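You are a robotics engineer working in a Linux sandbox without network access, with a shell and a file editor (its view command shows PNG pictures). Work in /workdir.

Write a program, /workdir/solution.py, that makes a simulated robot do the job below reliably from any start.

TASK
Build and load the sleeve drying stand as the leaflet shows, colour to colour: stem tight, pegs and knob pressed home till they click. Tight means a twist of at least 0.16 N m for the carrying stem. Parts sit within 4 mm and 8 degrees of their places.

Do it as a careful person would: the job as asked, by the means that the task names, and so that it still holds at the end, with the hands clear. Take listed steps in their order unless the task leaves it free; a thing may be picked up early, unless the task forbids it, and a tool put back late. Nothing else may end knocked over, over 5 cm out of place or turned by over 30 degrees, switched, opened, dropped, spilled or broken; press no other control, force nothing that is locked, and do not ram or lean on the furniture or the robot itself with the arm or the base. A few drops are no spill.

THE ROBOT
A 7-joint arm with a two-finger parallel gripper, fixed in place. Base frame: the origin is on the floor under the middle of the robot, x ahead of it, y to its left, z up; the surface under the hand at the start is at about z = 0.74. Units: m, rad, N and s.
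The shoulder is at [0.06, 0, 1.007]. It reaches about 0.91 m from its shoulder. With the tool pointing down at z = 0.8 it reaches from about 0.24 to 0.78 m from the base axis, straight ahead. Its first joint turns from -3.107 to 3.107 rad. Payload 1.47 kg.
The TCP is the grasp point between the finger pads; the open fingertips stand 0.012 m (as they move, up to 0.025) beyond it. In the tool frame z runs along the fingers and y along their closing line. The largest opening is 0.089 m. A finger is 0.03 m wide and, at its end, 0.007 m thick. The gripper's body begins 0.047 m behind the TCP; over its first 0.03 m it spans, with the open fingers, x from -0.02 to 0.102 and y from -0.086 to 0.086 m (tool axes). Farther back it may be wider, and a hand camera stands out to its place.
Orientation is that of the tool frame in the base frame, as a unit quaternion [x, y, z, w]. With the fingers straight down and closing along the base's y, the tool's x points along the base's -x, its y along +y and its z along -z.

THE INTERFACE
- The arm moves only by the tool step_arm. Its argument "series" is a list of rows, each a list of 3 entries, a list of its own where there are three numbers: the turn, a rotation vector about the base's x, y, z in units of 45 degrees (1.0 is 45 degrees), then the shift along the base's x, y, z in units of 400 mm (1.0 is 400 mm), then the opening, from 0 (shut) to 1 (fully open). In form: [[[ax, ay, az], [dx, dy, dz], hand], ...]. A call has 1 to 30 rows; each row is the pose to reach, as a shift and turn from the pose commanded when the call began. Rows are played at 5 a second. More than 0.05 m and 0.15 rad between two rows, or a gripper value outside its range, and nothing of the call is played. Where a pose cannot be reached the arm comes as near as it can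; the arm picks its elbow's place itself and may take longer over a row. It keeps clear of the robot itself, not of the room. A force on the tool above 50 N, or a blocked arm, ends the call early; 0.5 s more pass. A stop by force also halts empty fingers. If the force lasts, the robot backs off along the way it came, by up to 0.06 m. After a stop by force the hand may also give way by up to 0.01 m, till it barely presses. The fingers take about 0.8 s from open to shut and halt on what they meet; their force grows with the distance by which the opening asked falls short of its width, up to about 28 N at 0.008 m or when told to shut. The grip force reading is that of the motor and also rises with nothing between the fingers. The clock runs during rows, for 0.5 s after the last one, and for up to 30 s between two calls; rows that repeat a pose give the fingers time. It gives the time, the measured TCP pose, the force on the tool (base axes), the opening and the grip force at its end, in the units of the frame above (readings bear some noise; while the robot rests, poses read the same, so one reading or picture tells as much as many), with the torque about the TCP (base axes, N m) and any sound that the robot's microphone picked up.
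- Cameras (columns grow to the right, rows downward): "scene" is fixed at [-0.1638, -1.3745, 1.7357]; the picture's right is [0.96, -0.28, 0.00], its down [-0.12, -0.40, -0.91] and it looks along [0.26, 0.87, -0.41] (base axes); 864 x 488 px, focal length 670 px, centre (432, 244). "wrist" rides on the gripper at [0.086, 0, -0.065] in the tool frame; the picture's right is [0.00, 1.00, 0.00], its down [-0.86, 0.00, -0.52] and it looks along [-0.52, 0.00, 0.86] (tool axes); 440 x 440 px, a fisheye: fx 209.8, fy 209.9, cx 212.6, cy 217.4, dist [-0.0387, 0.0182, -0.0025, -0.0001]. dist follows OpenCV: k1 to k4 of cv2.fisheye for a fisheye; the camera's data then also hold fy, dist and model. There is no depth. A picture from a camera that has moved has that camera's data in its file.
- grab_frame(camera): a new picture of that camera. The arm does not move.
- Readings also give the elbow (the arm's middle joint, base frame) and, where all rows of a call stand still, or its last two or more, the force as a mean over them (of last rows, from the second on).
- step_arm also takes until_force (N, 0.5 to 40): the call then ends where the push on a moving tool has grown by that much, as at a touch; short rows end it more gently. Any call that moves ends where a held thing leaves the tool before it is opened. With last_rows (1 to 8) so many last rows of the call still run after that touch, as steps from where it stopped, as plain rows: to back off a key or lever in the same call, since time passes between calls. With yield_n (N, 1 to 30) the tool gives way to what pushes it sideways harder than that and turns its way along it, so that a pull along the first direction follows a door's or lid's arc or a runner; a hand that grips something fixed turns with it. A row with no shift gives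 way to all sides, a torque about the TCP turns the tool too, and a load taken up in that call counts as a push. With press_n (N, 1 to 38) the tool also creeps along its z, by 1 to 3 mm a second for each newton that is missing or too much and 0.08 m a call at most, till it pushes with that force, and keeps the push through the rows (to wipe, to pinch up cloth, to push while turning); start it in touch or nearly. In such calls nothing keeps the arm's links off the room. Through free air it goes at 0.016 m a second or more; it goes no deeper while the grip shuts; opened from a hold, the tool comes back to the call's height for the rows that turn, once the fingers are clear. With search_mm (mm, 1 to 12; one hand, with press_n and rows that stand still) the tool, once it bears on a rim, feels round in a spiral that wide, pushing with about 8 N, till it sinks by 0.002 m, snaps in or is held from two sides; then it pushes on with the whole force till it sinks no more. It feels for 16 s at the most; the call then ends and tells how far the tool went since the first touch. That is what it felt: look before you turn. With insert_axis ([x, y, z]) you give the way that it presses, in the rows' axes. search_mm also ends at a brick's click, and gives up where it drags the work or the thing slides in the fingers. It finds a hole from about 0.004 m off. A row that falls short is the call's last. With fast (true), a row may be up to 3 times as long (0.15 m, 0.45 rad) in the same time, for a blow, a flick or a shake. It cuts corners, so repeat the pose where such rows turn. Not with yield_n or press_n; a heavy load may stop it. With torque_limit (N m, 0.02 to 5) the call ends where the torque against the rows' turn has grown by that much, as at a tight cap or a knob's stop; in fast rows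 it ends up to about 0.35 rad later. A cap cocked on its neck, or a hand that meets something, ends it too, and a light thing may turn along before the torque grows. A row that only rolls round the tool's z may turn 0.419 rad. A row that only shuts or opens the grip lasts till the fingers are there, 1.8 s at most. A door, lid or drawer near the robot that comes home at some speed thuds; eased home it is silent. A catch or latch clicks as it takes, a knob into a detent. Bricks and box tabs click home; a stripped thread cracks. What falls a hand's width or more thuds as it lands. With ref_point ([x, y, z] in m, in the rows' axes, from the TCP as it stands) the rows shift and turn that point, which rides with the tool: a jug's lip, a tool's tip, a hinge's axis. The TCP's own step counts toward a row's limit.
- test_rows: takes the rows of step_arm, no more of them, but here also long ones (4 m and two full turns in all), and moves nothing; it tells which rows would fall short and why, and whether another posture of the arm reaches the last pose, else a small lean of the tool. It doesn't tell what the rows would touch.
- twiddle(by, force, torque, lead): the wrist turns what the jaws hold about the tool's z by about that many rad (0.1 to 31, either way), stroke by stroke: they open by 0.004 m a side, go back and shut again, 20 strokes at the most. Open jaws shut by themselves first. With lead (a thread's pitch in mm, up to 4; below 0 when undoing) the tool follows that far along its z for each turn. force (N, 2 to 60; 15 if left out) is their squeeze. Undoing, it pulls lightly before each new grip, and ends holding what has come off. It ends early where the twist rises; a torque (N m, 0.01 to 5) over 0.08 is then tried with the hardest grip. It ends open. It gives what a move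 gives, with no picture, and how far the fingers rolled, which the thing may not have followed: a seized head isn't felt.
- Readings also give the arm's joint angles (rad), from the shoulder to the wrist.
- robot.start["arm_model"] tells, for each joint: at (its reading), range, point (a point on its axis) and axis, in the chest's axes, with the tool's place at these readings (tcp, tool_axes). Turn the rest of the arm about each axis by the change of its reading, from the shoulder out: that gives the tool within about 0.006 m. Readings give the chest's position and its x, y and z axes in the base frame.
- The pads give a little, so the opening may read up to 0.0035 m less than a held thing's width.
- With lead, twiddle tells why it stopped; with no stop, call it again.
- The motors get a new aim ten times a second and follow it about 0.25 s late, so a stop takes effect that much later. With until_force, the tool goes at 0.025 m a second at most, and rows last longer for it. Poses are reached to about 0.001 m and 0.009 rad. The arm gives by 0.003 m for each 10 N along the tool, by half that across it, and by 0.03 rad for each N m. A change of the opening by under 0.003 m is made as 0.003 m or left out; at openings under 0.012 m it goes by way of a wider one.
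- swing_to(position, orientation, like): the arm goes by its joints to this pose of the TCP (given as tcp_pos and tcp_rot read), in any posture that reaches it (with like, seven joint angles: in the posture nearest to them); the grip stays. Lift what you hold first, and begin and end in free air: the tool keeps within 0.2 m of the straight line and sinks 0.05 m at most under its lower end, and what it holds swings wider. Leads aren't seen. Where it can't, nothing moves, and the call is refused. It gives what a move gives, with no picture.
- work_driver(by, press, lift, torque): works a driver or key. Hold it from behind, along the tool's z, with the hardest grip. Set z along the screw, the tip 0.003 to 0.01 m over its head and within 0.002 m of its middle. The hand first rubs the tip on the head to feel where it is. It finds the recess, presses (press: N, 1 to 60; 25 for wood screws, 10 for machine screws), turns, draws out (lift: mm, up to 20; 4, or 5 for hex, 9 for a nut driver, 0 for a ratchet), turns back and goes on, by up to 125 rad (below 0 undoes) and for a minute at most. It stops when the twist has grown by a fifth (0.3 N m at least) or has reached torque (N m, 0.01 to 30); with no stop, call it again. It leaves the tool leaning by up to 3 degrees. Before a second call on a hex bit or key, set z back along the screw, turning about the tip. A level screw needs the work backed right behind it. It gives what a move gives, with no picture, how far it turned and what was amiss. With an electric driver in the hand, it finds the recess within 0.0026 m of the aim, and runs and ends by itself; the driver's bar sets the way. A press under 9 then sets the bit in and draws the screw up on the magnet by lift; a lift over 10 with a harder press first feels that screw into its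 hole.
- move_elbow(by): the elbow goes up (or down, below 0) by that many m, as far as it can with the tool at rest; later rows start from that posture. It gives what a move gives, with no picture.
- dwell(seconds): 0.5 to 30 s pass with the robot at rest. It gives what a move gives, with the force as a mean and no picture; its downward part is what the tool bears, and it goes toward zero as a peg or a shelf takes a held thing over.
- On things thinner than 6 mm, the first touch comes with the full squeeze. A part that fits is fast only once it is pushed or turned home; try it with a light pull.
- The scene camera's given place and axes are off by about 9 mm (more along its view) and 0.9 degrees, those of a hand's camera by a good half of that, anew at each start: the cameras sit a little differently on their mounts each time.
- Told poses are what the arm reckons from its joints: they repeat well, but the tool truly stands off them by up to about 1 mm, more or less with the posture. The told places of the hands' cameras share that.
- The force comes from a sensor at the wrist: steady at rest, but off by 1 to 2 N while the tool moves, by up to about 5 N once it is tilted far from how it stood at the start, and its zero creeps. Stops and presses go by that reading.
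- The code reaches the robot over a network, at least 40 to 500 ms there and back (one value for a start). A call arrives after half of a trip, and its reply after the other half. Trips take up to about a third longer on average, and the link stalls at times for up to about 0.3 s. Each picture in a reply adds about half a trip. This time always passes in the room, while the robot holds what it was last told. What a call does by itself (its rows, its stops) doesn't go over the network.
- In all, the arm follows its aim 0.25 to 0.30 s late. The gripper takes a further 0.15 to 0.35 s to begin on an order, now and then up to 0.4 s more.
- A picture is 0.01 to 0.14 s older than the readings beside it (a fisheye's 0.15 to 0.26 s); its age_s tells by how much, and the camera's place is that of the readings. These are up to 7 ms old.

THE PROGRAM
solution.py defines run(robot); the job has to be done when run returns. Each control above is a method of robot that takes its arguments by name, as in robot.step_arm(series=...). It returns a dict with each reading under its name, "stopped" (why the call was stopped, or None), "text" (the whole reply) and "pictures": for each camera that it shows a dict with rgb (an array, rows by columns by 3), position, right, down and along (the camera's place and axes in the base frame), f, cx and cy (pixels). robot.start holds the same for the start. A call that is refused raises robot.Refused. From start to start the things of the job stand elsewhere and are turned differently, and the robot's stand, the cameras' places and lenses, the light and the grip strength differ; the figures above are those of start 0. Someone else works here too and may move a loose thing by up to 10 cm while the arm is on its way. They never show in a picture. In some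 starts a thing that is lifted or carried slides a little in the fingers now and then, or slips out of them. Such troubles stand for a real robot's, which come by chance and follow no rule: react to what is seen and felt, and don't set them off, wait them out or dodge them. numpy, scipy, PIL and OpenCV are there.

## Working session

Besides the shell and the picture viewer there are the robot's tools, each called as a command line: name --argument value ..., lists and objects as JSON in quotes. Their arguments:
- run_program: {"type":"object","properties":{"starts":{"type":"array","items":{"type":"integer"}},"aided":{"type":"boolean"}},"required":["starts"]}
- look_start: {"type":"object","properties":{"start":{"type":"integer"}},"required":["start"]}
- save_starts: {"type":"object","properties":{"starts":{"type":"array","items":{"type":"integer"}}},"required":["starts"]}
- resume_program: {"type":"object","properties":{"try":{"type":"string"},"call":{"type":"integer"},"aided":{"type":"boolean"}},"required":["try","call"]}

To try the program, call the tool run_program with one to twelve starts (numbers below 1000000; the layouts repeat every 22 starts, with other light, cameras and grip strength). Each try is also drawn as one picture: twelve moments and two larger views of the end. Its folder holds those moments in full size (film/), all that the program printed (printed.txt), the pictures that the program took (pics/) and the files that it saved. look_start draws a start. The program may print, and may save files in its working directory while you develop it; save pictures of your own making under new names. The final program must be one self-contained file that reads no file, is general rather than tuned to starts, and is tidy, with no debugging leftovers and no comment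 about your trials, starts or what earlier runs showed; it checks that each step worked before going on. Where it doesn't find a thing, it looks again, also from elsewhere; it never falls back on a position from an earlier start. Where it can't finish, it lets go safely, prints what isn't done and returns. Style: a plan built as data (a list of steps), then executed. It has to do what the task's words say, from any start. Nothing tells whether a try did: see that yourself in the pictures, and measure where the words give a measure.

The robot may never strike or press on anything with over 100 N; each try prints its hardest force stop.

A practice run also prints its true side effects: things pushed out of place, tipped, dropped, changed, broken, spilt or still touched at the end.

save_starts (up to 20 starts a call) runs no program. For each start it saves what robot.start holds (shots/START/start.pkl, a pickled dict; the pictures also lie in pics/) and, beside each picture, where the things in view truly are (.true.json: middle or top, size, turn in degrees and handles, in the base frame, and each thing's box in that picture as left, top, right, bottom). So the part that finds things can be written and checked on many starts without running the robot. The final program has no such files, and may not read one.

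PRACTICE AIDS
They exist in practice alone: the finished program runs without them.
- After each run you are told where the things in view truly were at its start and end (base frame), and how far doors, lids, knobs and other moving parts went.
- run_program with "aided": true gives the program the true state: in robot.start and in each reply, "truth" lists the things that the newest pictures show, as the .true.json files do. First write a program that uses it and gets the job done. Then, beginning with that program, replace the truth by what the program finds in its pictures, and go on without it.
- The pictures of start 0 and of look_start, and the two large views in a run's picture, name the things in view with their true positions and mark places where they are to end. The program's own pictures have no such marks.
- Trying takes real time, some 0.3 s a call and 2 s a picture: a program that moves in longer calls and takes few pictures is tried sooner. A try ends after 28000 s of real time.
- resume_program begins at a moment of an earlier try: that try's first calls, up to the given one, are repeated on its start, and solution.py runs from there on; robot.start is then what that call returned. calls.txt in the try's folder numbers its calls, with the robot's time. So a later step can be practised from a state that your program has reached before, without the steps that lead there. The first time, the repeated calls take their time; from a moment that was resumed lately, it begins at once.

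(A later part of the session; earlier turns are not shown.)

```bash
cd /workdir; cat src/a_geometry.py src/b_arm.py
```

```text
"""Builds and loads the sleeve drying stand.

The wrist camera surveys the work board and calibrates itself on the wood grain. Shape models
of the parts are fitted to its pictures. The leaflet's steps are listed as data and then
executed: each part is looked at again, picked with a collision-checked grip, measured in the
fingers, put on its seat, fastened and checked.
"""
from dataclasses import dataclass, field
from functools import lru_cache
from itertools import permutations, product

import cv2
import numpy as np
from numpy.linalg import inv, norm
from scipy.ndimage import map_coordinates
from scipy.optimize import least_squares
from scipy.spatial.transform import Rotation

MM = 0.001
DEG = np.pi / 180
X, Y, Z = np.eye(3)
TABLE_Z = 0.74
DEBUG = False  # DEV


class Trouble(Exception):
    """An attempt did not work; the message tells why."""


class Refusal(Trouble):
    """The robot refused a call and did not move."""


# ------------------------------------------------------------------------------- geometry

def unit(v):
    return v / (norm(v, axis=-1, keepdims=True) + 1e-12)


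def pose(shift=(0, 0, 0), turn=(0, 0, 0)):
    """4 x 4 poses from shifts and rotation vectors."""
    shift, turn = np.broadcast_arrays(np.asarray(shift, float), np.asarray(turn, float))
    out = np.zeros(shift.shape[:-1] + (4, 4))
    matrices = Rotation.from_rotvec(turn.reshape(-1, 3).copy()).as_matrix()
    out[..., :3, :3] = matrices.reshape(shift.shape + (3,))
    out[..., :3, 3] = shift
    out[..., 3, 3] = 1
    return out


def spin(axis, angles):
    return pose(turn=np.multiply.outer(angles, axis))


def place_of(frame):
    return frame[..., :3, 3]


def axis_of(frame):
    return frame[..., :3, 2]


def apply(frame, points):
    return points @ np.swapaxes(frame[..., :3, :3], -1, -2) + frame[..., None, :3, 3]


def nudged(frame, shift=(0, 0, 0), turn=(0, 0, 0)):
    """The frame shifted, and turned about its own origin, both in the outer axes."""
    return pose(place_of(frame) + shift, turn) @ pose(-place_of(frame)) @ frame


def turn_between(start, end):
    return Rotation.from_matrix(end[..., :3, :3] @ np.swapaxes(start[..., :3, :3], -1, -2)).as_rotvec()


def angle_between(a, b):
    return np.arccos(np.clip((unit(a) * unit(b)).sum(-1), -1, 1))


def lean_of(tools):
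    return angle_between(axis_of(tools), -Z)


def steps(low, high, spacing):
    return np.linspace(low, high, int(np.ceil(abs(high - low) / spacing)) + 1)


def batches(rows, size):
    return np.array_split(rows, len(rows) // size + 1)


def grid(*axes):
    return np.stack(np.meshgrid(*axes, indexing="ij"), -1)


def circle(count):
    angles = np.arange(count) * 2 * np.pi / count
    return np.c_[np.cos(angles), np.sin(angles), np.zeros(count)]


@dataclass
class Solid:
    """A box, or a cylinder round its z axis, given by its middle and half sizes."""
    frame: np.ndarray
    half: np.ndarray
    round: bool = False

    def at(self, frame):
        return Solid(frame @ self.frame, self.half, self.round)

    def local(self, points):
        return (points - place_of(self.frame)) @ self.frame[:3, :3]

    def distance(self, points):
        x, y, z = np.moveaxis(np.abs(self.local(points)), -1, 0)
        if self.round:
            gaps = np.array([np.hypot(x, y) - self.half[0], z - self.half[2]])
        else:
            gaps = np.array([x - self.half[0], y - self.half[1], z - self.half[2]])
        return np.sqrt((np.maximum(gaps, 0) ** 2).sum(0)) + np.minimum(gaps.max(0), 0)

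    def hides(self, eye, points, grow):
        """Which sight lines from the eye to the points cross the solid, grown by so much."""
        start, half = self.local(eye), self.half + grow
        ray = self.local(points) - start + 1e-12
        ends = np.array([(-half - start) / ray, (half - start) / ray])
        enter, leave = ends.min(0), ends.max(0)
        if self.round:
            a, b = (ray[..., :2] ** 2).sum(-1), ray[..., :2] @ start[:2]
            root = np.sqrt(np.maximum(b * b - a * (start[:2] @ start[:2] - half[0] ** 2), 0))
            enter[..., :2], leave[..., :2] = ((-b - root) / a)[..., None], ((root - b) / a)[..., None]
        return np.maximum(enter.max(-1), 0) < np.minimum(leave.min(-1), 1)

    def skin(self, spacing):
        """Points spread over the surface."""
        cells = grid(*(steps(-1, 1, spacing / (half + 1e-9)) for half in self.half)).reshape(-1, 3)
        cells = cells[np.abs(cells).max(1) > 0.999]
        if self.round:
            cells[:, :2] = unit(cells[:, :2]) * np.abs(cells[:, :2]).max(1, keepdims=True)
        return apply(self.frame, cells * self.half)


def box(x, y, z):
    """A box from its spans in mm."""
    low, high = np.sort([x, y, z]).T * MM
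    return Solid(pose((low + high) / 2), (high - low) / 2)


def drum(radius, low, high, x=0, y=0):
    """An upright cylinder from measures in mm."""
    solid = box((x - radius, x + radius), (y - radius, y + radius), (low, high))
    solid.round = True
    return solid


def clearance(solids, points):
    """Each point's distance to the nearest solid; exact up to 5 cm."""
    flat = points.reshape(-1, 3)
    low, high = flat.min(0, initial=9) - 0.05, flat.max(0, initial=-9) + 0.05
    nearest = np.full(points.shape[:-1], 0.05)
    for solid in solids:
        reach = np.abs(solid.frame[:3, :3]) @ solid.half
        if (place_of(solid.frame) + reach > low).all() and (place_of(solid.frame) - reach < high).all():
            nearest = np.minimum(nearest, solid.distance(points))
    return nearest


# ------------------------------------------------------------------------------- the robot

FULL_OPENING = 0.0889
POINTING_DOWN = spin(Y, np.pi)
GAZE = np.array([-np.sin(20 * DEG), 0, np.cos(20 * DEG)])    # middle of the wrist camera's free view
EYE = np.array([0.086, 0, -0.065])
HAND_BODY = [box((-23, 25), (-52, 52), (-80, -46)), box((-37, 37), (-52, 52), (-150, -80)),
             box((-55, -33), (-25, 25), (-115, -77))]
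CAMERA_BODY = [box((80, 110), (-15, 15), (-93, -61)), box((37, 95), (-7, 7), (-125, -85))]


def fingertip(width):
    """How far the fingertips stand beyond the TCP; they swing on 55 mm links."""
    return np.sqrt(0.055 ** 2 - (width / 2 - 0.009) ** 2) - 0.03004


def fingers(width):
    """Solids in the tool frame, two of each: fingertips, fingers, inner links and outer links."""
    y, z = width / 2 / MM, fingertip(width) / MM
    shapes = [(15, (y, y + 8), (z - 6, z)), (15, (y, y + 14), (z - 43, z - 6)),
              (17, (y + 4, y + 24), (-70, z - 43)), (11, (y + 24, 55 + 0.72 * y), (-75, z - 53))]
    return [box((-x, x), np.multiply(span, side), length) for x, span, length in shapes for side in (1, -1)]


@lru_cache
def hand_skin(width):
    """Points on the hand, each with the gap that it should keep."""
    solids = fingers(width) + HAND_BODY + CAMERA_BODY
    spacing = [7, 7, 9, 9] + [14] * (len(solids) - 4)
    gaps = [0, 0, 0, 0, 2, 2, 2, 2, 2, 4] + [7] * (len(solids) - 10)
    clouds = [solid.skin(s * MM) for solid, s in zip(solids, spacing)]
    return np.vstack(clouds), np.repeat(gaps, [len(cloud) for cloud in clouds]) * MM


class Kinematics:
    def __init__(self, start):
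        model, chest = start["arm_model"], np.array(start["chest position"])
        self.zero = np.array(model["at"])
        self.low, self.high = np.array(model["range"]).T + [[0.2], [-0.2]]
        self.points = np.array(model["point"]) + chest
        self.axes = unit(np.array(model["axis"]))
        self.tool = pose(np.array(model["tcp"]) + chest,
                         Rotation.from_matrix(np.transpose(model["tool_axes"])).as_rotvec())
        self.shoulder = self.points[0]

    def forward(self, joints):
        """Tool poses, and each joint's place and axis, for rows of joint angles."""
        frame, places, axes = np.tile(np.eye(4), (len(joints), 1, 1)), [], []
        for point, axis, angles in zip(self.points, self.axes, (joints - self.zero).T):
            places.append(frame[:, :3, :3] @ point + place_of(frame))
            axes.append(frame[:, :3, :3] @ axis)
            frame = frame @ pose(point, np.outer(angles, axis)) @ pose(-point)
        return frame @ self.tool, np.stack(places, 1), np.stack(axes, 1)

    def solve(self, tools, joints=None):
        """Joint angles for tool poses, elbow up unless started elsewhere, and which are reached."""
        if joints is None:
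            wrist = place_of(tools) - 0.25 * axis_of(tools) - self.shoulder
            joints = np.tile([0, 0.2, 0, 1.7, 0, 1.2, 0], (len(tools), 1))
            joints[:, 0] = np.arctan2(wrist[:, 1], wrist[:, 0])
            rest = inv(self.forward(joints)[0]) @ tools
            joints[:, 6] = np.arctan2(rest[:, 1, 0] - rest[:, 0, 1], rest[:, 0, 0] + rest[:, 1, 1])
        for _ in range(30):
            now, places, axes = self.forward(joints)
            error = np.hstack([place_of(tools) - place_of(now), 0.3 * turn_between(now, tools)])
            if np.abs(error).max() < 0.1 * MM:
                break
            rates = np.concatenate([np.cross(axes, place_of(now)[:, None] - places), 0.3 * axes], 2)
            damped = np.swapaxes(rates, 1, 2) @ rates + 1e-4 * np.eye(6)
            change = (rates @ np.linalg.solve(damped, error[..., None]))[..., 0]
            change /= np.maximum(1, np.abs(change).max(1, keepdims=True) / 0.3)
            joints = np.clip(joints + change, self.low, self.high)
        return joints, (norm(error, axis=1) < 0.5 * MM) & (joints[:, 3] > 0.45)

    def arm_clearance(self, solids, joints):
        """Gap between the solids and the wrist and forearm."""
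        tools, places, _ = self.forward(joints)
        flange = place_of(tools) - 0.19 * axis_of(tools)
        shares = np.linspace(0, 1, 6)[:, None, None]
        line = [a + shares * (b - a) for a, b in ((flange, places[:, 5]), (places[:, 5], places[:, 3]))]
        grown = [Solid(s.frame, s.half + 0.06, s.round) for s in solids]
        return clearance(grown, np.vstack(line)).min(0)


class Arm:
    """Moves the robot and keeps its newest readings."""

    def __init__(self, robot):
        self.robot = robot
        self.kinematics = Kinematics(robot.start)
        self.reading = robot.start
        self.aim = self.tool    # the pose last commanded; rows count from it
        self.opening = 1.0
        self.clicked = False

    @property
    def tool(self):
        return pose(self.reading["tcp_pos"], Rotation.from_quat(self.reading["tcp_rot"]).as_rotvec())

    @property
    def joints(self):
        return np.array(self.reading["joint angles"])

    @property
    def width(self):
        return max(self.reading["grip_width"], 0)

    def expect(self, aim):
        near = norm(place_of(aim) - place_of(self.tool)) < 2.5 * MM and norm(turn_between(aim, self.tool)) < 1.5 * DEG
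        self.aim = aim if near else self.tool

    def call(self, control, aim=None, **arguments):
        """Calls a control that ends at the aim, if that is known; returns why it stopped, or None."""
        try:
            self.reading = getattr(self.robot, control)(**arguments)
        except self.robot.Refused as refusal:
            raise Refusal(f"{control} was refused: {refusal}") from None
        self.clicked |= any(word in str(self.reading.get("heard")) for word in ("snap", "click"))
        self.expect(self.tool if aim is None or self.reading["stopped"] else aim)
        return self.reading["stopped"]

    def play(self, turns, shifts, **options):
        series = [[(turn / (45 * DEG)).tolist(), (shift / 0.4).tolist(), self.opening]
                  for turn, shift in zip(turns, shifts)]
        return self.call("step_arm", nudged(self.aim, shifts[-1], turns[-1]), series=series, **options)

    def move(self, goal, stride=0.03):
        """A straight move, eased at both ends."""
        shift, turn = place_of(goal) - place_of(self.aim), turn_between(self.aim, goal)
        count = int(min(30, max(norm(shift) / stride, norm(turn) / 0.09) + 2))
        shares = (1 - np.cos(np.linspace(0, np.pi, count + 1)[1:, None])) / 2
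        return self.play(shares * turn, shares * shift)

    def feel(self, shift, force, stride=0.004, **options):
        """Goes slowly by the shift; tells whether a push of that force ended it."""
        count = int(min(30, norm(shift) / stride + 1))
        start, shares = self.aim, np.linspace(0, 1, count + 1)[1:, None]
        stopped = self.play(np.zeros((count, 3)), shares * shift, until_force=force, **options)
        if "row's line" in str(stopped):
            self.expect(nudged(start, unit(shift) * (unit(shift) @ (place_of(self.tool) - place_of(start)))))
        return bool(stopped)

    def stand(self, rows, **options):
        return self.play(np.zeros((rows, 3)), np.zeros((rows, 3)), **options)

    def set_opening(self, width):
        self.opening = float(np.clip(width / FULL_OPENING, 0, 1))
        self.stand(1)
        self.stand(2)

    def swing(self, goal, joints):
        return self.call("swing_to", goal, position=place_of(goal).tolist(), like=joints.tolist(),
                         orientation=Rotation.from_matrix(goal[:3, :3]).as_quat().tolist())

    def picture(self):
        self.call("dwell", self.aim, seconds=0.5)
        return self.robot.grab_frame(camera="wrist")["pictures"]["wrist"]


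def viewpoints(target, bearing, slant, distance):
    """Tool poses from which the camera sees the target, from that bearing and slant."""
    turned = spin(Z, bearing - np.pi) @ spin(Y, 20 * DEG - slant) @ POINTING_DOWN
    return pose(target) @ turned @ pose(-EYE - np.multiply.outer(distance, GAZE))
```

```bash
cd /workdir; cat src/c_camera.py
```

```text
# ------------------------------------------------------------------------------- pictures

@dataclass
class Lens:
    """What has been learnt about the wrist camera: turn, shift, focal length, middle, bend."""
    errors: np.ndarray = field(default_factory=lambda: np.zeros(10))
    balance: np.ndarray = field(default_factory=lambda: np.ones(3, np.float32))


class View:
    """A wrist picture with the geometry of the camera."""

    def __init__(self, picture, lens, tool, width, load=()):
        self.picture, self.lens, self.tool = picture, lens, tool
        self.rgb = cv2.GaussianBlur(picture["rgb"].astype(np.float32), (0, 0), 0.6)
        self.told = pose(picture["position"])
        self.told[:3, :3] = np.transpose([picture[name] for name in ("right", "down", "along")])
        self.adjust()
        rows, columns = self.rgb.shape[:2]
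        rays = self.rays(grid(np.arange(0, rows, 2.0), np.arange(0, columns, 2.0))[..., ::-1])
        blocked = rays @ axis_of(self.frame) < np.cos(60 * DEG)
        for solid, grow in [(s, 2 * MM) for s in fingers(width) + list(load)] + [(HAND_BODY[0], 5 * MM)]:
            blocked |= solid.at(tool).hides(self.eye, self.eye + rays, grow)
        self.free = cv2.resize(np.float32(~blocked), (columns, rows))

    def adjust(self):
        """Takes over the newest calibration."""
        errors, told = self.lens.errors, self.picture
        self.frame = self.told @ pose(errors[3:6], errors[:3])
        self.eye = place_of(self.frame)
        self.focal = np.array([told["f"], told["fy"]]) * (1 + errors[6])
        self.middle = np.array([told["cx"], told["cy"]]) + errors[7:9]
        self.bend = np.r_[np.add(told["dist"], [errors[9], 0, 0, 0])[::-1], 1]
        self.maps = {}

    def project(self, points):
        local = (points - self.eye) @ self.frame[:3, :3]
        across = np.sqrt(local[..., 0] ** 2 + local[..., 1] ** 2) + 1e-12
        angle = np.arctan2(across, local[..., 2])
        scale = angle * np.polyval(self.bend, angle ** 2) / across
        return self.middle + self.focal * local[..., :2] * scale[..., None]

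    def rays(self, pixels):
        flat = (pixels - self.middle) / self.focal
        angle = radius = norm(flat, axis=-1, keepdims=True)
        for _ in range(5):
            angle = radius / np.polyval(self.bend, angle ** 2)
        return np.concatenate([unit(flat) * np.sin(angle), np.cos(angle)], -1) @ self.frame[:3, :3].T

    def on_level(self, pixels, height):
        rays = self.rays(pixels)
        return self.eye + rays * (height - self.eye[2]) / rays[..., 2:]

    def likeness(self, colour):
        """For each pixel, from 0 to 1, how well it matches the named colour."""
        if colour not in self.maps:
            self.maps = {colour: likeness(self.rgb * self.lens.balance, colour)}
        return self.maps[colour]

    def hint(self, colour):
        """The likeness; for greys, only where it stands out from its surroundings."""
        if colour not in GREYS:
            return self.likeness(colour)
        around = cv2.medianBlur(self.picture["rgb"], 41).astype(np.float32)
        contrast = np.abs(np.log((self.rgb + 6) / (around + 6))).max(-1)
        return self.likeness(colour) * np.clip(contrast / 0.12 - 0.6, 0, 1)


def read(image, pixels, method=cv2.INTER_LINEAR):
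    """The image's values at these pixel places; 0 outside it."""
    flat = pixels.reshape(-1, 2).astype(np.float32)
    block = np.resize(flat, (len(flat) // 256 + 1, 256, 2))
    values = cv2.remap(image, block, None, method).reshape((-1,) + image.shape[2:])
    return values[:len(flat)].reshape(pixels.shape[:-1] + image.shape[2:])


BOARD_RGB = np.array([150, 119, 82])
# Colours as ranges of: redness, log(red / green); warmth, log(green / blue);
# light, log(brightness / the board's); and depth, green - blue.
COLOURS = {
    "wood": dict(redness=(0.10, 0.36), warmth=(0.20, 0.62), light=(-0.9, 0.8)),
    "yellow": dict(redness=(0.0, 0.38), warmth=(0.33, 9), depth=(62, 999)),
    "green": dict(redness=(-0.6, 0.04), warmth=(0.14, 0.85), light=(-1.2, 9), depth=(0, 80)),
    "blue": dict(redness=(-0.9, -0.02), warmth=(-0.7, 0.02), light=(-1.0, 9)),
    "pink": dict(redness=(0.2, 0.75), warmth=(-0.4, 0.14), light=(-1.2, 9)),
    "red": dict(redness=(0.56, 9), warmth=(0.0, 0.65), light=(-1.5, 9)),
    "pale": dict(redness=(-0.03, 0.19), warmth=(-0.04, 0.28), light=(-0.45, 9)),
    "dark": dict(redness=(-0.3, 0.2), warmth=(-0.3, 0.28), light=(-9, -0.2)),
    "steel": dict(redness=(-0.2, 0.4), warmth=(-0.2, 0.9), light=(-9, -0.12)),
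}
GREYS = ("pale", "steel")


def likeness(rgb, colour):
    red, green, blue = np.moveaxis(rgb + 6, -1, 0)
    measures = dict(redness=(np.log(red / green), 0.08), warmth=(np.log(green / blue), 0.12),
                    light=(np.log((rgb.max(-1) + 6) / 156), 0.25), depth=(green - blue, 20))
    inside = [np.minimum(measures[name][0] - low, high - measures[name][0]) / measures[name][1]
              for name, (low, high) in COLOURS[colour].items()]
    return np.clip(0.5 + np.min(inside, 0), 0, 1).astype(np.float32)


def colours_at(views, points):
    """The middle colour that the views show at each point, and where any of them sees it."""
    pixels = [view.project(points) for view in views]
    seen = np.array([read(view.free, at) > 0.9 for view, at in zip(views, pixels)])
    colours = np.array([read(view.rgb, at) for view, at in zip(views, pixels)])
    colours[~seen] = 999
    middle = (np.maximum(seen.sum(0), 1) - 1) // 2
    median = np.take_along_axis(np.sort(colours, 0), middle[None, ..., None], 0)[0]
    return median * views[0].lens.balance, seen.any(0)


def find_rectangle(points, evidence, size, border):
    """The level rectangle with most evidence inside and least round it, and its score up to 1."""
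    spacing = norm(points[1, 0] - points[0, 0])
    count = int((norm(size) / 2 + border) / spacing)
    offsets = grid(*[np.arange(-count, count + 1) * spacing] * 2)
    best = (None, -np.inf)
    for yaw in np.arange(-90, 90, 2) * DEG:
        beyond = (np.abs(offsets @ spin(Z, yaw)[:2, :2]) - np.divide(size, 2)).max(-1)
        inner, outer = beyond < 0, (beyond >= 0) & (beyond < border)
        kernel = np.float32(inner / inner.sum() - outer / outer.sum())
        scores = cv2.filter2D(np.float32(evidence), -1, kernel, borderType=cv2.BORDER_CONSTANT)
        if scores.max() > best[1]:
            best = (pose(points.reshape(-1, 3)[scores.argmax()], yaw * Z), scores.max())
    return best


def find_board(views):
    points = grid(steps(0.1, 1.0, 0.01), steps(-0.8, 0.8, 0.01), [TABLE_Z + 0.009])[:, :, 0]
    colours, seen = colours_at(views, points)
    return find_rectangle(points, (likeness(colours, "wood") - 0.5) * seen, (0.34, 0.8), 0.035)


def grain(view, points):
    """The picture's fine pattern as it falls on these points, and where that is bare wood."""
    at = view.project(points)
    wood = cv2.morphologyEx(view.likeness("wood"), cv2.MORPH_CLOSE, np.ones((7, 7))) * view.free
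    usable = (read(wood, at) > 0.5) & (norm(points - view.eye, axis=-1) < 0.42)
    level = read(np.log(view.rgb.mean(2) + 10), at, cv2.INTER_CUBIC)
    pattern = cv2.GaussianBlur(level, (0, 0), 1.2) - cv2.GaussianBlur(level, (0, 0), 3.6)
    return pattern, cv2.erode(np.uint8(usable), np.ones((9, 9)))


def grain_matches(views, board, reach, size=40):
    """Patches of wood grain seen twice: view and pixel of each sighting, and the match's weight."""
    points = grid(steps(-0.18, 0.18, MM), steps(-0.41, 0.41, MM), [0])[:, :, 0] @ board[:3, :3].T + place_of(board)
    patterns, usable = zip(*(grain(view, points) for view in views))
    for i, j in product(*(range(reach, n - size - reach, size * 2 // 3) for n in points.shape[:2])):
        patch = np.s_[i:i + size, j:j + size]
        middle = points[patch].mean((0, 1))
        seeing = sorted((k for k in range(len(views)) if usable[k][patch].all()),
                        key=lambda k: norm(views[k].eye - middle))
        for k in seeing[1:]:
            scores = cv2.matchTemplate(patterns[k][i - reach:i + size + reach, j - reach:j + size + reach],
                                       patterns[seeing[0]][patch], cv2.TM_CCOEFF_NORMED)
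            a, b = np.unravel_index(scores.argmax(), scores.shape)
            if scores[a, b] < 0.55 or min(a, b) == 0 or max(a, b) == 2 * reach:
                continue
            peak = scores[a - 1:a + 2, b - 1:b + 2].astype(float)
            slope = np.array([peak[2, 1] - peak[0, 1], peak[1, 2] - peak[1, 0]]) / 2
            skew = (peak[0, 2] + peak[2, 0] - peak[0, 0] - peak[2, 2]) / 4
            sharpness = np.array([[2 * peak[1, 1] - peak[0, 1] - peak[2, 1], skew],
                                  [skew, 2 * peak[1, 1] - peak[1, 0] - peak[1, 2]]])
            if np.linalg.eigvalsh(sharpness)[0] > 0.005:
                offset = np.array([a, b]) - reach + np.linalg.solve(sharpness, slope)
                yield ((seeing[0], k),
                       (views[seeing[0]].project(middle), views[k].project(middle + board[:3, :2] @ offset * MM)),
                       np.linalg.cholesky(sharpness / 0.15).T @ board[:2, :2].T)


def calibrate(views, board):
    """Adjusts the lens till the views agree on the wood grain; returns the board at its true height."""
    lens, rough = views[0].lens, board
    colours, seen = colours_at(views, apply(board, box((-130, 130), (-350, 350), (0, 0)).skin(0.02)))
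    lens.balance = np.float32(lens.balance * BOARD_RGB / np.median(colours[seen], 0))
    spread = np.array([0.01] * 3 + [0.005] * 3 + [0.02, 3, 3, 0.02, 0.005])

    def adopt(values):
        lens.errors = values[:10] * spread[:10]
        for view in views:
            view.adjust()
        return nudged(rough, Z * values[10] * spread[10])

    def disagreement(values):
        height, spots = place_of(adopt(values))[2], np.zeros(pixels.shape)
        for k, view in enumerate(views):
            spots[pairs == k] = view.on_level(pixels[pairs == k], height)[:, :2]
        return np.r_[(weights @ (spots[:, 0] - spots[:, 1])[..., None]).ravel() / (0.2 * MM), values]

    values = np.zeros(11)
    for reach in (12, 4):
        matches = list(grain_matches(views, adopt(values), reach))
        if len(matches) < 30:
            raise Trouble("the board's grain is too faint to check the camera on")
        pairs, pixels, weights = map(np.array, zip(*matches))
        values = least_squares(disagreement, values, loss="soft_l1").x
    return adopt(values)
```

```bash
cd /workdir; cat src/d_shapes.py
```

```text
# ------------------------------------------------------------------------------- shapes

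def turned_edges(profile, x=0, y=0):
    """Edges of a turned shape, from (radius, height) corners in mm, counted up the outside.

    Each row is a point, the normals of the two faces that meet there, and whether the edge
    shows as a crease; otherwise it shows only as an outline.
    """
    corners = np.array(profile, float)
    runs = unit(np.diff(corners, axis=0))
    rows = []
    for (radius, height), before, after in zip(corners[1:], runs, runs[1:]):
        if before[0] * after[1] > before[1] * after[0]:
            out = circle(int(12 + radius))
            faces = [out * run[1] - Z * run[0] for run in (before, after)]
            rows.append(np.c_[(out * radius + [x, y, height]) * MM, faces[0], faces[1], np.ones(len(out))])
    return np.vstack(rows)


def square_edges(half_x, half_y, heights, outward=1, spacing=8):
    """Edges of a rectangular wall, in the same form; heights holds (height, up or down)."""
    rows = []
    for (height, facing), side, (out, run) in product(heights, (1, -1), ((X, Y), (Y, X))):
        half = np.array([half_x, half_y, 0])
        points = side * out * half + np.outer(steps(4 - run @ half, run @ half - 4, spacing), run) + Z * height
        rows.append(np.c_[points * MM, np.tile(np.r_[side * outward * out, facing * Z, 1], (len(points), 1))])
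    return np.vstack(rows)


def outline_only(edges):
    return edges * np.r_[np.ones(9), 0]


@dataclass(eq=False)
class Shape:
    """What the camera and the hand need to know of a thing. Its origin is the middle of its base."""
    solids: list
    edges: np.ndarray
    drums: tuple = ()       # (radius, from, to) in mm of the round walls on its axis

    def at(self, frame):
        return [solid.at(frame) for solid in self.solids]

    def skin(self, spacing=6 * MM):
        return np.vstack([solid.skin(spacing) for solid in self.solids])

    @property
    def middle(self):
        return Z * max((top for _, _, top in self.drums), default=0) * MM / 2

    @property
    def radius(self):
        return max(self.drums)[0] * MM

    def facing(self, eye):
        """Points on the edges that face an eye at this place, and the edges' directions."""
        points, first, second, crease = np.split(self.edges, [3, 6, 9], axis=1)
        fronts = sum((((eye - points) * face).sum(1) > 0).astype(int) for face in (first, second))
        shown = (fronts == 1) | ((fronts == 2) & (crease[:, 0] > 0))
        found = [(points[shown], unit(np.cross(first, second))[shown])]
        for (radius, low, high), side in product(self.drums, (1, -1)):
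            if high - low > 8 and norm(eye[:2]) > radius * MM:
                bearing = np.arctan2(eye[1], eye[0]) + side * np.arccos(radius * MM / norm(eye[:2]))
                line = (np.outer(steps(low + 3, high - 3, 5), Z) + spin(Z, bearing)[:3, 0] * radius) * MM
                found.append((line, np.tile(Z, (len(line), 1))))
        return map(np.vstack, zip(*found))


def turned_shape(profile, drums):
    return Shape([drum(*measures) for measures in drums], turned_edges(profile), drums)


SOCKETS = [(36, 58), (36, -58), (-36, 58), (-36, -58)]
PLATE_HOLES = [(7, x, y) for x, y in SOCKETS] + [(4.5, x, y) for x in (-44, -22, 22, 44) for y in (-26, 26)]
SPIGOTS = [(75, -170), (10, -290), (-60, -180), (-100, -300), (115, -340)]

BOARD = Shape(
    [box((-170, 170), (-400, 400), (-9, 0))] + [drum(*size, *at) for at in SPIGOTS for size in ((20, 0, 3), (6, 3, 15))],
    square_edges(170, 400, [(0, 1)], spacing=20))
FOOT = Shape(
    [box((-72, 72), (-100, 100), (0, 16)), drum(4, 16, 54)] + [drum(11.5, 16, 22, *at) for at in SOCKETS],
    np.vstack([square_edges(72, 100, [(16, 1), (0, -1)]), square_edges(69, 97, [(16, 1)], outward=-1)]
              + [turned_edges([(11.5, 9), (11.5, 22), (6.3, 22), (6.3, 9)], *at) for at in SOCKETS]))
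PLATE = Shape(
    [box((-56, 56), (-84, 84), (0, 4)), drum(14, 4, 20)],
    np.vstack([outline_only(square_edges(56, 84, [(4, 1), (0, -1)])),
               turned_edges([(14, 4), (14, 20), (5, 20), (5, 4)])]
              + [outline_only(turned_edges([(r + 1, 4), (r, 4), (r, 0), (r + 1, 0)], x, y))
                 for r, x, y in PLATE_HOLES]),
    ((14, 4, 20),))
STEM = turned_shape([(0, 0), (9, 0), (9, 75), (13.3, 75), (13.3, 99), (4, 99), (4, 110), (0, 110)],
                    ((9, 0, 75), (13.3, 75, 99), (4, 99, 110)))
KNOB = turned_shape([(0, 0), (10.5, 0), (10.5, 16), (18, 16), (18, 25.6), (13, 31), (0, 31)],
                    ((10.5, 0, 16), (18, 16, 25.6), (13.5, 25.6, 31)))
PEG = turned_shape([(0, 0), (6, 0), (6, 115), (0, 115)], ((6, 0, 115),))
COLLAR = turned_shape([(7, 5), (7, 0), (19, 0), (19, 10), (7, 10), (7, 5)], ((19, 0, 10),))
SLEEVE = turned_shape([(7.2, 9), (7.2, 0), (17.8, 0), (20, 2.2), (20, 97.8), (17.8, 100), (7.2, 100), (7.2, 9)],
                      ((20, 0, 100),))


# ------------------------------------------------------------------------------- measuring

def in_sight(view, points, solids, grow):
    seen = read(view.free, view.project(points)) > 0.9
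    for solid in solids:
        seen &= ~solid.hides(view.eye, points, grow)
    return seen


def edge_hits(view, shape, frame, blockers, reach):
    """Looks across the shape's edges for those in the picture.

    Gives the edge points in the shape's frame, the pixels found, the edges' normals in the
    picture, and for which points an edge was found.
    """
    local, runs = shape.facing(apply(inv(frame), view.eye[None])[0])
    points = apply(frame, local)
    seen = in_sight(view, points, shape.at(frame), -0.8 * MM) & in_sight(view, points, blockers, -0.5 * MM)
    local, points, runs = local[seen], points[seen], runs[seen] @ frame[:3, :3].T
    pixels = view.project(points)
    along = unit(view.project(points + 0.1 * MM * runs) - pixels)
    normals = along[:, ::-1] * [1, -1]
    offsets = np.arange(-reach - 1, reach + 1.01, 0.5)
    across = pixels[:, None] + offsets[:, None] * normals[:, None]
    colours = np.sqrt(sum(read(view.rgb, across + k * along[:, None]) for k in (-1, 0, 1)) / 3 + 4)
    change = norm(colours[:, 2:] - colours[:, :-2], axis=2)
    left, centre, right = change[:, :-2], change[:, 1:-1], change[:, 2:]
    peaks = (centre >= left) & (centre > right) & (centre > 0.3)
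    merit = peaks * np.sqrt(centre) * np.exp(-0.5 * (offsets[2:-2] / reach) ** 2)
    best = (np.arange(len(merit)), merit.argmax(1))
    fraction = (left - right)[best] / np.minimum((left + right - 2 * centre)[best], -1e-9) / 4
    return local, pixels + (offsets[2:-2][best[1]] + fraction)[:, None] * normals, normals, peaks[best]


def fit(views, shape, frame, leeway, blockers=(), reaches=(4, 3, 2, 1.5, 1.5), axes=None):
    """Moves the shape till its edges lie on those in the pictures.

    Leeway is how far it may well be off, in mm and degrees along and round the axes of the given
    frame. A turned shape's girth is left a little free, since it tells the distance badly.
    Returns the frame, the share of the edges in sight that agree, and their number.
    """
    leeway = np.multiply(leeway, [MM] * 3 + [DEG] * 3)
    axes = pose(apply(frame, shape.middle[None])[0]) if axes is None else axes
    girth = 0.4 * MM / shape.radius * np.array([1, 1, 0]) * (shape is not PLATE) if shape.drums else 0 * Z

    def moved(values):
        return axes @ pose(values[..., :3] * leeway[:3], values[..., 3:6] * leeway[3:]) @ inv(axes) @ frame

    values, trials = np.zeros(7), np.vstack([np.zeros(7), 1e-3 * np.eye(7)])
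    for reach in reaches:
        misses, total = [], 0
        for view in views:
            local, pixels, normals, found = edge_hits(view, shape, moved(values), blockers, reach)
            points = apply(moved(values + trials), local * (1 + (values + trials)[:, 6:, None] * girth))
            misses.append(((view.project(points) - pixels) * normals).sum(2)[:, found])
            total += len(found)
        misses = np.hstack(misses)
        rates, change = (misses[1:] - misses[0]) / 1e-3, np.zeros(7)
        for _ in range(5):
            left = misses[0] + change @ rates
            weights = 1 / (1 + (left / (0.25 * reach)) ** 2) / (0.3 ** 2 * (1 + total / len(views) / 30))
            change = -np.linalg.solve((rates * weights) @ rates.T + np.eye(7), (rates * weights) @ misses[0] + values)
        values = values + change
    return moved(values), (np.abs(misses[0] + change @ rates) < 0.8).sum() / (total + 3), total


def nearest(views, point, count):
    """The closest views that have the point in their free field."""
    seeing = [view for view in views
              if read(view.free, view.project(point[None]))[0] > 0.9 and norm(view.eye - point) < 0.6]
    return sorted(seeing, key=lambda view: norm(view.eye - point))[:count]


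def silhouette(shape, frames, eye):
    """For each pose, points on the shape's outline, the ways out from them, and which lie on either side."""
    if shape is PLATE:
        rim = square_edges(56, 84, [(2, 1)], spacing=30)
        out = rim[:, 3:6] @ np.swapaxes(frames[:, :3, :3], 1, 2)
        return apply(frames, rim[:, :3]), out, np.c_[rim[:, 3] != 0, rim[:, 4] != 0]
    middles, axes = apply(frames, shape.middle[None]), axis_of(frames)[:, None]
    rings = np.array([(radius, z) for radius, *ends in shape.drums for z in ends])
    walls = [(radius, z) for radius, low, high in shape.drums for z in steps(low, high, 20)[1:-1]] * 2
    ways = np.vstack([circle(10), np.repeat([Y, -Y], len(walls) // 2, axis=0)])
    sight = unit(middles - eye)
    side = unit(np.cross(axes, sight))
    out = ways[:, :1] * np.cross(sight, side) + ways[:, 1:2] * side
    rise = (out * axes).sum(-1, keepdims=True)
    rims = rings[(np.sqrt(np.abs(1 - rise ** 2)) * rings[:, 0] + rise * rings[:, 1]).argmax(-1)] * MM
    rims[:, 10:] = np.reshape(walls, (-1, 2)) * MM
    edge = place_of(frames)[:, None] + rims[..., :1] * unit(out - rise * axes) + rims[..., 1:] * axes
    return edge, out, np.c_[ways[:, 1] > -0.1, ways[:, 1] < 0.1]


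def outline_score(views, shape, colour, frames, blockers=(), depth=3 * MM):
    """From 0 to 1 for each pose of a shape: its colour lies just inside the outline, and not outside."""
    total, weight = 0, 0
    for view in views:
        edge, out, sides = silhouette(shape, frames, view.eye)
        step = max(depth, 2.2 * norm(place_of(frames[0]) - view.eye) / view.focal[0])
        inside = edge - min(step, 0.7 * shape.radius) * out
        inner, outer = view.project(inside), view.project(edge + step * out)
        seen = np.minimum(read(view.free, inner), read(view.free, outer))
        for solid in blockers:
            seen *= ~solid.hides(view.eye, inside, 0)
        contrast = np.abs(np.log((read(view.rgb, inner) + 6) / (read(view.rgb, outer) + 6))).max(-1)
        differs = np.clip(contrast / 0.2 - 0.2, 0, 1)
        if colour not in GREYS:
            differs = np.maximum(0.5 * differs, 1 - read(view.likeness(colour), outer))
        halves = (seen * read(view.likeness(colour), inner) * differs) @ sides / (seen @ sides + 0.01)
        total += np.sqrt(halves.prod(1)) * seen.mean(1)
        weight += seen.mean(1)
    return total / np.maximum(weight, 0.3 * len(views))


def frame_along(shape, middle, axis):
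    return pose(middle, unit(np.cross(Z, axis) + 1e-9 * X) * angle_between(Z, axis)) @ pose(-shape.middle)


def climb(views, shape, colour, frame, blockers):
    """Improves a rough pose by random trials; returns its frame and outline score."""
    random = np.random.default_rng(0)
    count, size = 120, norm(shape.skin() - shape.middle, axis=1).max()
    frames = frame @ pose(shape.middle) @ spin(X, [0, np.pi * (shape is not PLATE)])
    for spread in np.array([14, 14, 10, 10, 7, 7, 5] * (shape is PLATE) + [6, 4, 3, 2, 1.3]) * MM:
        changes = pose(random.normal(0, spread * 0.7, (count, 3)), random.normal(0, spread / size, (count, 3)))
        frames = np.vstack([frames, frames[random.integers(len(frames), size=count)] @ changes])
        depth = max(min(3 * MM, 1 * MM + spread), 0.7 * spread)
        scores = outline_score(views, shape, colour, frames @ pose(-shape.middle), blockers, depth)
        frames = frames[np.argsort(-scores)[:8]]
    return frames[0] @ pose(-shape.middle), scores.max()


def colour_votes(views, colour, cells):
    """For each cell of a grid, the share of the views that see this colour there."""
    votes, seen = np.zeros((2,) + cells.shape[:-1], np.float32)
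    for view in views:
        hint = view.hint(colour)
        for k, layer in enumerate(cells):
            at = view.project(layer)
            weight = read(view.free, at) * (norm(layer - view.eye, axis=-1) < 0.55)
            votes[k] += weight * read(hint, at)
            seen[k] += weight
    return votes / (np.maximum(seen, 2) + 0.3)


def sightings(views, shape, colour, low, high, blockers):
    """Rough poses of a turned shape of this colour within a box, upright ones first."""
    random = np.random.default_rng(0)
    spacing = np.clip(0.3 * shape.radius, 4 * MM, 6 * MM)
    cells = grid(*(np.arange(a, b, spacing, dtype=np.float32) for a, b in zip(low, high)))
    votes = colour_votes(views, colour, cells)
    votes[votes > 0.2] *= clearance(blockers, cells[votes > 0.2]) > 0
    chance = (votes[votes > 0.2] - 0.2).astype(float) ** 2
    if not len(chance):
        return
    middles = cells[votes > 0.2][random.choice(len(chance), 50000, p=chance / chance.sum())]
    upright = np.arange(len(middles)) < 15000
    axes = np.where(upright[:, None], Z, unit(random.normal(size=middles.shape) * [1, 1, 0.6]))
    side = unit(np.cross(axes, Z + 1e-3 * X))
    ways = np.array([side, np.cross(axes, side), -side, -np.cross(axes, side)])

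    def vote(height, radius):
        points = middles + axes * (height * MM - shape.middle[2]) + ways * radius * MM
        return map_coordinates(votes, np.moveaxis((points - low) / spacing, -1, 0), order=1).mean(0)

    rings = [(radius, z) for radius, *ends in shape.drums for z in steps(*ends, 25)]
    merit = sum(vote(z, 0.5 * radius) - vote(z, radius + 9) for radius, z in rings) / len(rings)
    merit -= 0.2 * vote(2 * shape.middle[2] / MM + 12, 0)
    for left, count in ((merit * upright, 4), (merit * ~upright, 8)):
        for _ in range(count):
            best = left.argmax()
            if left[best] > 0.08:
                frame = frame_along(shape, middles[best], axes[best])
                left[clearance(shape.at(frame), middles) < 0.012] = 0
                yield frame
```

```bash
cd /workdir; cat src/e_world.py
```

```text
# ------------------------------------------------------------------------------- the things on the table

@dataclass(eq=False)
class Kind:
    """A kind of part. Measures are in mm; seat, rest and entry are heights of its base over the foot's."""
    name: str
    shape: Shape
    width: float        # across the grip
    zone: tuple         # the stretch of its axis where it is gripped
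    seat: float         # when it is home
    rest: float         # when it is put on, before it is screwed or pressed
    entry: float        # where it begins to engage
    slide: float = 0    # how far above its rest it may be let go
    either_end: bool = False


KINDS = {kind.name: kind for kind in (
    Kind("plate", PLATE, 28, (4, 20), seat=22, rest=22, entry=54),
    Kind("stem", STEM, 27, (75, 99), seat=42, rest=47, entry=54),
    Kind("knob", KNOB, 36, (16, 25.6), seat=142, rest=143, entry=152),
    Kind("peg", PEG, 12, (0, 115), seat=8, rest=9, entry=26, either_end=True),
    Kind("collar", COLLAR, 38, (0, 10), seat=26.5, rest=26.5, entry=123, slide=50, either_end=True),
    Kind("sleeve", SLEEVE, 40, (3, 97), seat=36.5, rest=36.5, entry=123, slide=35, either_end=True),
)}
MARK_COLOURS = ("yellow", "green", "pink", "blue")


@dataclass(eq=False)
class Part:
    kind: Kind
    colour: str
    frame: np.ndarray = None    # None while it is not known where it is
    last_seen: np.ndarray = None
    sure: float = 0
    studied: bool = False       # measured from close by
    mounted: bool = False
    fast: bool = False          # clicked home or screwed tight
    turned: float = 0           # how far it has been screwed on

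    @property
    def name(self):
        return f"{self.colour} {self.kind.name}" if self.colour in MARK_COLOURS else self.kind.name

    @property
    def shape(self):
        return self.kind.shape

    @property
    def middle(self):
        return apply(self.frame, self.shape.middle[None])[0]

    def lose(self):
        self.last_seen, self.frame, self.studied = self.middle, None, False


def in_fingers(part, view, expected, height_known):
    """The held part's frame as this view shows it.

    One view cannot tell a slide down from a slide sideways well. Unless a touch has told the
    part's height, it is taken to have slid mainly along the fingers.
    """
    axes, shape = view.tool @ pose(0.012 * Z), part.shape
    sway = 1 + 4 * np.sin(lean_of(axes)) + 3 * height_known
    leeway = np.array([1, 0.5, 4, 0.3, sway, 0])
    if height_known:
        across = unit(axes[:3, 1] * [1, 1, 0])
        axes[:3, :3], leeway = np.c_[np.cross(across, Z), across, Z], np.array([3, 0.5, 0.8, 0.3, sway, 0])
    if shape is PLATE:
        return fit([view], shape, expected, leeway + [0, 0, 0, 0, 0, 3], (), (8, 5, 3, 2, 1.5, 1.5), axes)[0]
    slides = grid(steps(-3, 3, 0.6), [0], steps(-3, 3, 0.4), [0], steps(-6, 6, 0.7), [0]).reshape(-1, 6)
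    frames = axes @ pose((slides * leeway)[:, :3] * MM, (slides * leeway)[:, 3:] * DEG) @ inv(axes) @ expected
    rough = frames[(outline_score([view], shape, part.colour, frames) - 0.04 * norm(slides, axis=1)).argmax()]
    near, far = (fit([view], shape, frame, leeway, (), (5, 3, 2, 1.5, 1.5), axes) for frame in (expected, rough))
    frame, ends = (far if far[1] > near[1] + 0.08 else near)[0], np.outer([0, 2], shape.middle)
    if norm(view.project(apply(frame, ends)) - view.project(apply(expected, ends)), axis=1).max() > 2.2:
        return frame
    return fit([view], shape, expected, (0.6, 0.5, 0, 0.3, 0.3 * sway, 0), (), (2, 1.5, 1.5), axes)[0]


def find_leaflet(views, board):
    """Solids round the leaning leaflet: its plane is the one on which the views agree about the print."""
    random = np.random.default_rng(0)
    views = nearest(views, apply(board, np.array([[0.26, 0, 0.06]]))[0], 7)
    prints = []
    for view in views:
        light = (view.rgb * view.lens.balance).min(2)
        paper = cv2.morphologyEx(light, cv2.MORPH_CLOSE, np.ones((45, 45)))
        prints.append(cv2.GaussianBlur(np.clip(1 - light / (paper + 1), 0, 0.6) * (paper > 140), (0, 0), 1))

    def planes(guesses):
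        x, y, yaw, lean = guesses.T
        return board @ pose(np.c_[x, y, 0 * x - 0.009], np.outer(yaw, Z)) @ spin(Y, lean)

    def discord(guesses):
        sheets = apply(planes(guesses), grid([0], steps(-0.2, 0.2, 0.01), steps(0.01, 0.2, 0.01)).reshape(-1, 3))
        pixels = [view.project(sheets) for view in views]
        seen = np.array([read(view.free, at) for view, at in zip(views, pixels)])
        ink = np.array([read(image, at) for image, at in zip(prints, pixels)])
        seen /= seen.sum(0) + 0.5
        mean = (seen * ink).sum(0)
        return (2 * (seen * np.abs(ink - mean)).sum(0) - mean).mean(1)

    guesses = np.array([[0.24, 0, 0, 30 * DEG]])
    for turn in range(10):
        count = 150 if turn else 800
        changes = random.normal(size=(count, 4)) * [0.05, 0.08, 0.1, 0.05] * 0.7 ** turn
        guesses = np.vstack([guesses, guesses[random.integers(len(guesses), size=count)] + changes])
        guesses = guesses.clip([0.15, -0.13, -0.3, 22 * DEG], [0.38, 0.13, 0.3, 40 * DEG])
        guesses = guesses[np.argsort(np.concatenate([discord(some) for some in batches(guesses, 80)]))[:8]]
    plane, across = planes(guesses)[0], np.arange(-0.34, 0.341, 0.005)
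    colours, _ = colours_at(views, apply(plane, grid([0], across, steps(0.01, 0.2, 0.005))[0]))
    sides = np.sqrt(np.median(norm(colours[2:] - colours[:-2], axis=2).clip(0, 60), axis=1))
    plane = plane @ pose(Y * across[(sides[:-84] + sides[84:]).argmax() + 43])
    return [box((0, 90), (-215, 215), (0, 310)).at(plane)]


class World:
    """Where everything is believed to be."""

    def __init__(self):
        self.board = self.foot = None
        self.fixtures, self.clutter = [], []
        self.sockets = {}
        self.parts = [Part(KINDS[kind], colour) for kind, colours in (
            ("plate", ["dark"]), ("sleeve", MARK_COLOURS), ("collar", MARK_COLOURS), ("knob", ["red"]),
            ("peg", ["pale"] * 4), ("stem", ["steel"])) for colour in colours]

    def solids(self, *without):
        things = [part.shape.at(part.frame) for part in self.parts if part.frame is not None and part not in without]
        return sum(things, self.fixtures + ([] if self.foot is None else FOOT.at(self.foot)))

    def airspace(self):
        """What a swing keeps clear of: all that is known, and the height of an upright part anywhere."""
        return self.solids() + [box((150, 1300), (-900, 900), (0, TABLE_Z / MM + (115 if self.fixtures else 160)))]

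    def learn_fixtures(self, views, board):
        self.board = fit(views, BOARD, board, (15, 15, 0, 0, 0, 3), reaches=(12, 8, 4, 2, 1.5))[0]
        table = box((-600, 800), (-900, 900), (-100, -9))
        self.fixtures = [table.at(self.board)] + BOARD.at(self.board) + find_leaflet(views, self.board)
        self.clutter = [box((175, 600), (-600, 600), (-9, 62)).at(self.board)]

    def note_holders(self):
        """Pegs that stand, stand in holders."""
        self.fixtures += [drum(12, 0, 20).at(self.standing(part.middle)) for part in self.parts
                          if part.shape is PEG and part.frame is not None and abs(axis_of(part.frame)[2]) > 0.99]

    def note_obstacle(self, tool, width):
        """Remembers that the fingertips met something here."""
        self.fixtures += [tip.at(tool @ pose(0.01 * Z)) for tip in fingers(width)[:2]]

    def bench(self, spacing, height):
        """A level grid over the board and the table round it."""
        x, y, z = place_of(self.board)
        return grid(steps(x - 0.23, x + 0.33, spacing), steps(y - 0.55, y + 0.55, spacing), [z + height])[:, :, 0]

    def find_foot(self, views):
        points = self.bench(0.004, 0.008)
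        colours, seen = colours_at(views, points)
        on_board = self.fixtures[1].distance(points) < 0.01
        top, _ = find_rectangle(points, (0.5 - likeness(colours, "wood")) * seen * on_board, (0.144, 0.2), 0.02)
        mounted, fits = [part for part in self.parts if part.mounted], []
        for rough in [nudged(top, -0.008 * Z)] + ([] if self.foot is None else [self.foot]):
            cover = [solid for part in mounted for solid in part.shape.at(rough @ inv(self.foot) @ part.frame)]
            fits.append(fit(nearest(views, place_of(rough), 8) or views, FOOT, rough, (5, 5, 0.5, 0, 0, 3),
                            cover, (6, 4, 3, 2, 1.5, 1.5)))
        foot, agreement, _ = max(fits, key=lambda found: found[1])
        note("  find_foot", [round(float(f[1]), 2) for f in fits], place_of(foot) / MM, turn_between(np.eye(4), foot)[2] / DEG, [t["centre"] for t in TRUTH if "foot" in t["name"]])  # DEV
        if agreement < 0.35:
            raise Trouble("the stand's foot was not found")
        for part in mounted:
            part.frame = foot @ inv(self.foot) @ part.frame
        self.foot = foot

    def read_marks(self, views):
        """Which socket belongs to which colour, by the marks on the foot's rim."""
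        spots = np.array([[(np.sign(x) * 70.5, y + along, 16) for along in range(-12, 13, 3)] for x, y in SOCKETS])
        colours, _ = colours_at(nearest(views, place_of(self.foot), 6), apply(self.foot, spots * MM))
        match = np.array([likeness(colours, colour).mean(1) for colour in MARK_COLOURS])
        order = max(permutations(range(4)), key=lambda order: match[range(4), order].sum())
        if np.sort(match[range(4), order])[1] < 0.3:
            raise Trouble("the colour marks on the foot could not be read")
        self.sockets = {colour: SOCKETS[k] for colour, k in zip(MARK_COLOURS, order)}

    def blockers(self, part, middle):
        """What may hide the part from the camera."""
        return [solid for solid in self.solids(part)[2:] if solid.distance(middle) < 0.15 and solid.half[2] > 1.6 * MM]

    def judge(self, part, views, frame, leeway, reaches=(3, 2, 1.5, 1.5)):
        """Fits the part from a rough pose; returns the frame, and from 0 to 1 how sure that is."""
        middle = apply(frame, part.shape.middle[None])[0]
        views, blockers = nearest(views, middle, 6), self.blockers(part, middle)
        if not views:
            return frame, 0
        frame, agreement, _ = fit(views, part.shape, frame, leeway, blockers, reaches)
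        outline = outline_score(views, part.shape, part.colour, frame[None], blockers, 2.5 * MM)[0]
        if DEBUG: print('      agreement %.2f outline %.2f'%(agreement,outline))  # DEV
        return frame, agreement if part.shape is PLATE else (agreement + 2 * outline) / 3

    def standing(self, middle):
        """A part's frame if it stood upright at that place, on the board or the table."""
        level = place_of(self.board)[2]
        on_board = self.fixtures[1].distance(np.r_[middle[:2], level]) < 1e-6
        return pose(np.r_[middle[:2], level - (0 if on_board else 0.009)])

    def poses_near(self, part, views, rough):
        """Fitted poses with their merits: left free, and standing if that is nearly as good."""
        middle = apply(rough, part.shape.middle[None])[0]
        seeing = nearest(views, middle, 6)
        if part.shape is PLATE:
            yield self.judge(part, views, rough, (3, 3, 3, 3, 3, 3), (6, 4, 3, 2, 1.5, 1.5))
        if seeing:
            frame, score = climb(seeing, part.shape, part.colour, rough, self.blockers(part, middle))
            if score > 0.25:
                frame, sure = self.judge(part, views, frame, (3, 3, 3, 8, 8, 8), (4, 3, 2, 1.5, 1.5))
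                yield frame, sure
                if part.shape is not PLATE:
                    stood = self.standing(apply(frame, part.shape.middle[None])[0])
                    frame, sure = self.judge(part, views, stood, (3, 3, 0.6, 0, 0, 0))
                    yield frame, sure + 0.03

    def plate_sightings(self, views):
        for height in (0.004, 0.026, 0.05):
            points = self.bench(0.004, height)
            colours, seen = colours_at(views, points)
            yield find_rectangle(points, (likeness(colours, "dark") - 0.5) * seen, (0.112, 0.168), 0.015)[0]
        yield self.plate_on_stud(nearest(views, place_of(self.foot), 6) or views, self.foot)

    def plausible(self, part, frame):
        """Whether the part would rest on something there, and not lie within it."""
        others, skin = self.solids(part), part.shape.skin()
        core = 0.6 * skin + 0.4 * part.shape.middle
        return (clearance(others, apply(frame, skin)).min() < 0.45 * part.shape.radius + 1.5 * MM
                and (clearance(others, apply(frame, core)) < -1 * MM).mean() < 0.3)

    def search(self, part, views, around=None, reach=1.0, least=0.45):
        """Looks for the part in these views, within reach of a place if one is given."""
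        corners = self.bench(2, 0)
        low, high = corners[0, 0] - 0.008 * Z, corners[-1, -1] + 0.14 * Z
        if around is not None:
            low, high = np.maximum(low, around - reach), np.minimum(high, around + reach)
        part.frame, best = None, least
        for rough in (self.plate_sightings(views) if part.shape is PLATE else
                      sightings(views, part.shape, part.colour, low, high, self.solids(part))):
            for frame, sure in self.poses_near(part, views, rough):
                if DEBUG: print('   cand',part.name,apply(frame,part.shape.middle[None])[0].round(3),axis_of(frame).round(2),'%.2f'%sure,self.plausible(part, frame))  # DEV
                if sure > best and self.plausible(part, frame):
                    part.frame, best = frame, sure
            if best > 0.68:
                break
        part.sure, part.studied = best, reach < 0.1
        note('search', part.name, 'sure %.2f' % best, *([] if part.frame is None else [part.middle / MM, axis_of(part.frame), truth_of(part)])) if around is not None else 0  # DEV
        return part.frame is not None

    def notice_changes(self, views, *without):
        """Marks as lost the loose parts that these views should show and do not, and returns them."""
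        gone = []
        for part in self.parts:
            if part.frame is None or part.mounted or part in without:
                continue
            blockers, skin = self.blockers(part, part.middle), apply(part.frame, part.shape.skin(0.015))
            clear = [view for view in nearest(views, part.middle, 6) if norm(view.eye - part.middle) < 0.36
                     and in_sight(view, skin, blockers, 2 * MM).mean() > 0.7]
            if clear and self.judge(part, clear, part.frame, (1, 1, 1, 1, 1, 1), (2, 1.5))[1] < 0.33:
                note("  gone?", part.name, truth_of(part))  # DEV
                part.lose()
                gone.append(part)
        return gone

    def seat_in_view(self, view, seat, trust):
        """The correction that takes a seat to where this view shows it; None if the foot seems to have moved."""
        cover = [solid for part in self.parts if part.frame is not None for solid in part.shape.at(part.frame)]
        near = fit([view], FOOT, self.foot, (1, 1, 0, 0, 0, 0.3), cover, (3, 2, 1.5, 1.5))
        far = fit([view], FOOT, self.foot, (4, 4, 0, 0, 0, 2), cover, (8, 5, 3, 2, 1.5, 1.5))
        foot, agreement, count = far if far[1] > near[1] + 0.05 and near[2] > 40 else near
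        moved = norm(apply(foot, FOOT.edges[:, :3]) - apply(self.foot, FOOT.edges[:, :3]), axis=1).max()
        note("  moved %.1f %.2f %.2f" % (moved / MM, near[1], far[1]))  # DEV
        if count > 40 and (agreement < 0.25 or moved > 2.5 * MM) and not trust:
            return None
        correction, shift = foot @ inv(self.foot), np.zeros(3)
        note("  foot", "%.2f %d" % (agreement, count), (place_of(correction @ seat) - place_of(seat)) / MM)  # DEV
        for part in self.parts:
            if part.mounted and part.shape in (PEG, STEM) and norm((place_of(part.frame) - place_of(seat))[:2]) < 0.01:
                expected, top = correction @ part.frame, 2 * part.shape.middle[None]
                frame, agreement, count = fit([view], part.shape, expected, (0, 0, 0, 0.5, 0.5, 0),
                                              self.blockers(part, part.middle), (3, 2, 1.5, 1.5), pose(place_of(expected)))
                note("  post", "%.2f %d" % (agreement, count), (apply(frame, top) - apply(expected, top))[0] / MM)  # DEV
                if agreement > 0.4 and count > 15:
                    shift = (apply(frame, top) - apply(expected, top))[0]
        return pose(shift) @ correction

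    def plate_on_stud(self, views, foot):
        """The plate's frame if it sits on the stud, round which it may have turned."""
        plate = self.parts[0]
        frames = foot @ pose(plate.kind.seat * MM * Z) @ spin(Z, steps(-90, 90, 1) * DEG)
        blockers = self.blockers(plate, place_of(foot))
        scores = outline_score(views, PLATE, plate.colour, frames, blockers, 2 * MM)
        rough = frames[(scores + 0.08 * (np.arange(181) == 90)).argmax()]
        return fit(views, PLATE, rough, (0.7, 0.7, 0, 0, 0, 2), blockers)[0]

    def free_spot(self, part):
        """A place on the board with room round it, well within the arm's reach."""
        spots = apply(self.board, grid(steps(-0.12, 0.12, 0.02), steps(-0.33, 0.33, 0.02), [0]).reshape(-1, 3))
        room = np.min([solid.distance(spots + 0.01 * Z) for solid in self.solids(part)[2:]], 0)
        merit = np.minimum(room, 0.11) - 0.25 * np.abs(norm(spots[:, :2], axis=1) - 0.48)
        return spots[merit.argmax()]
```

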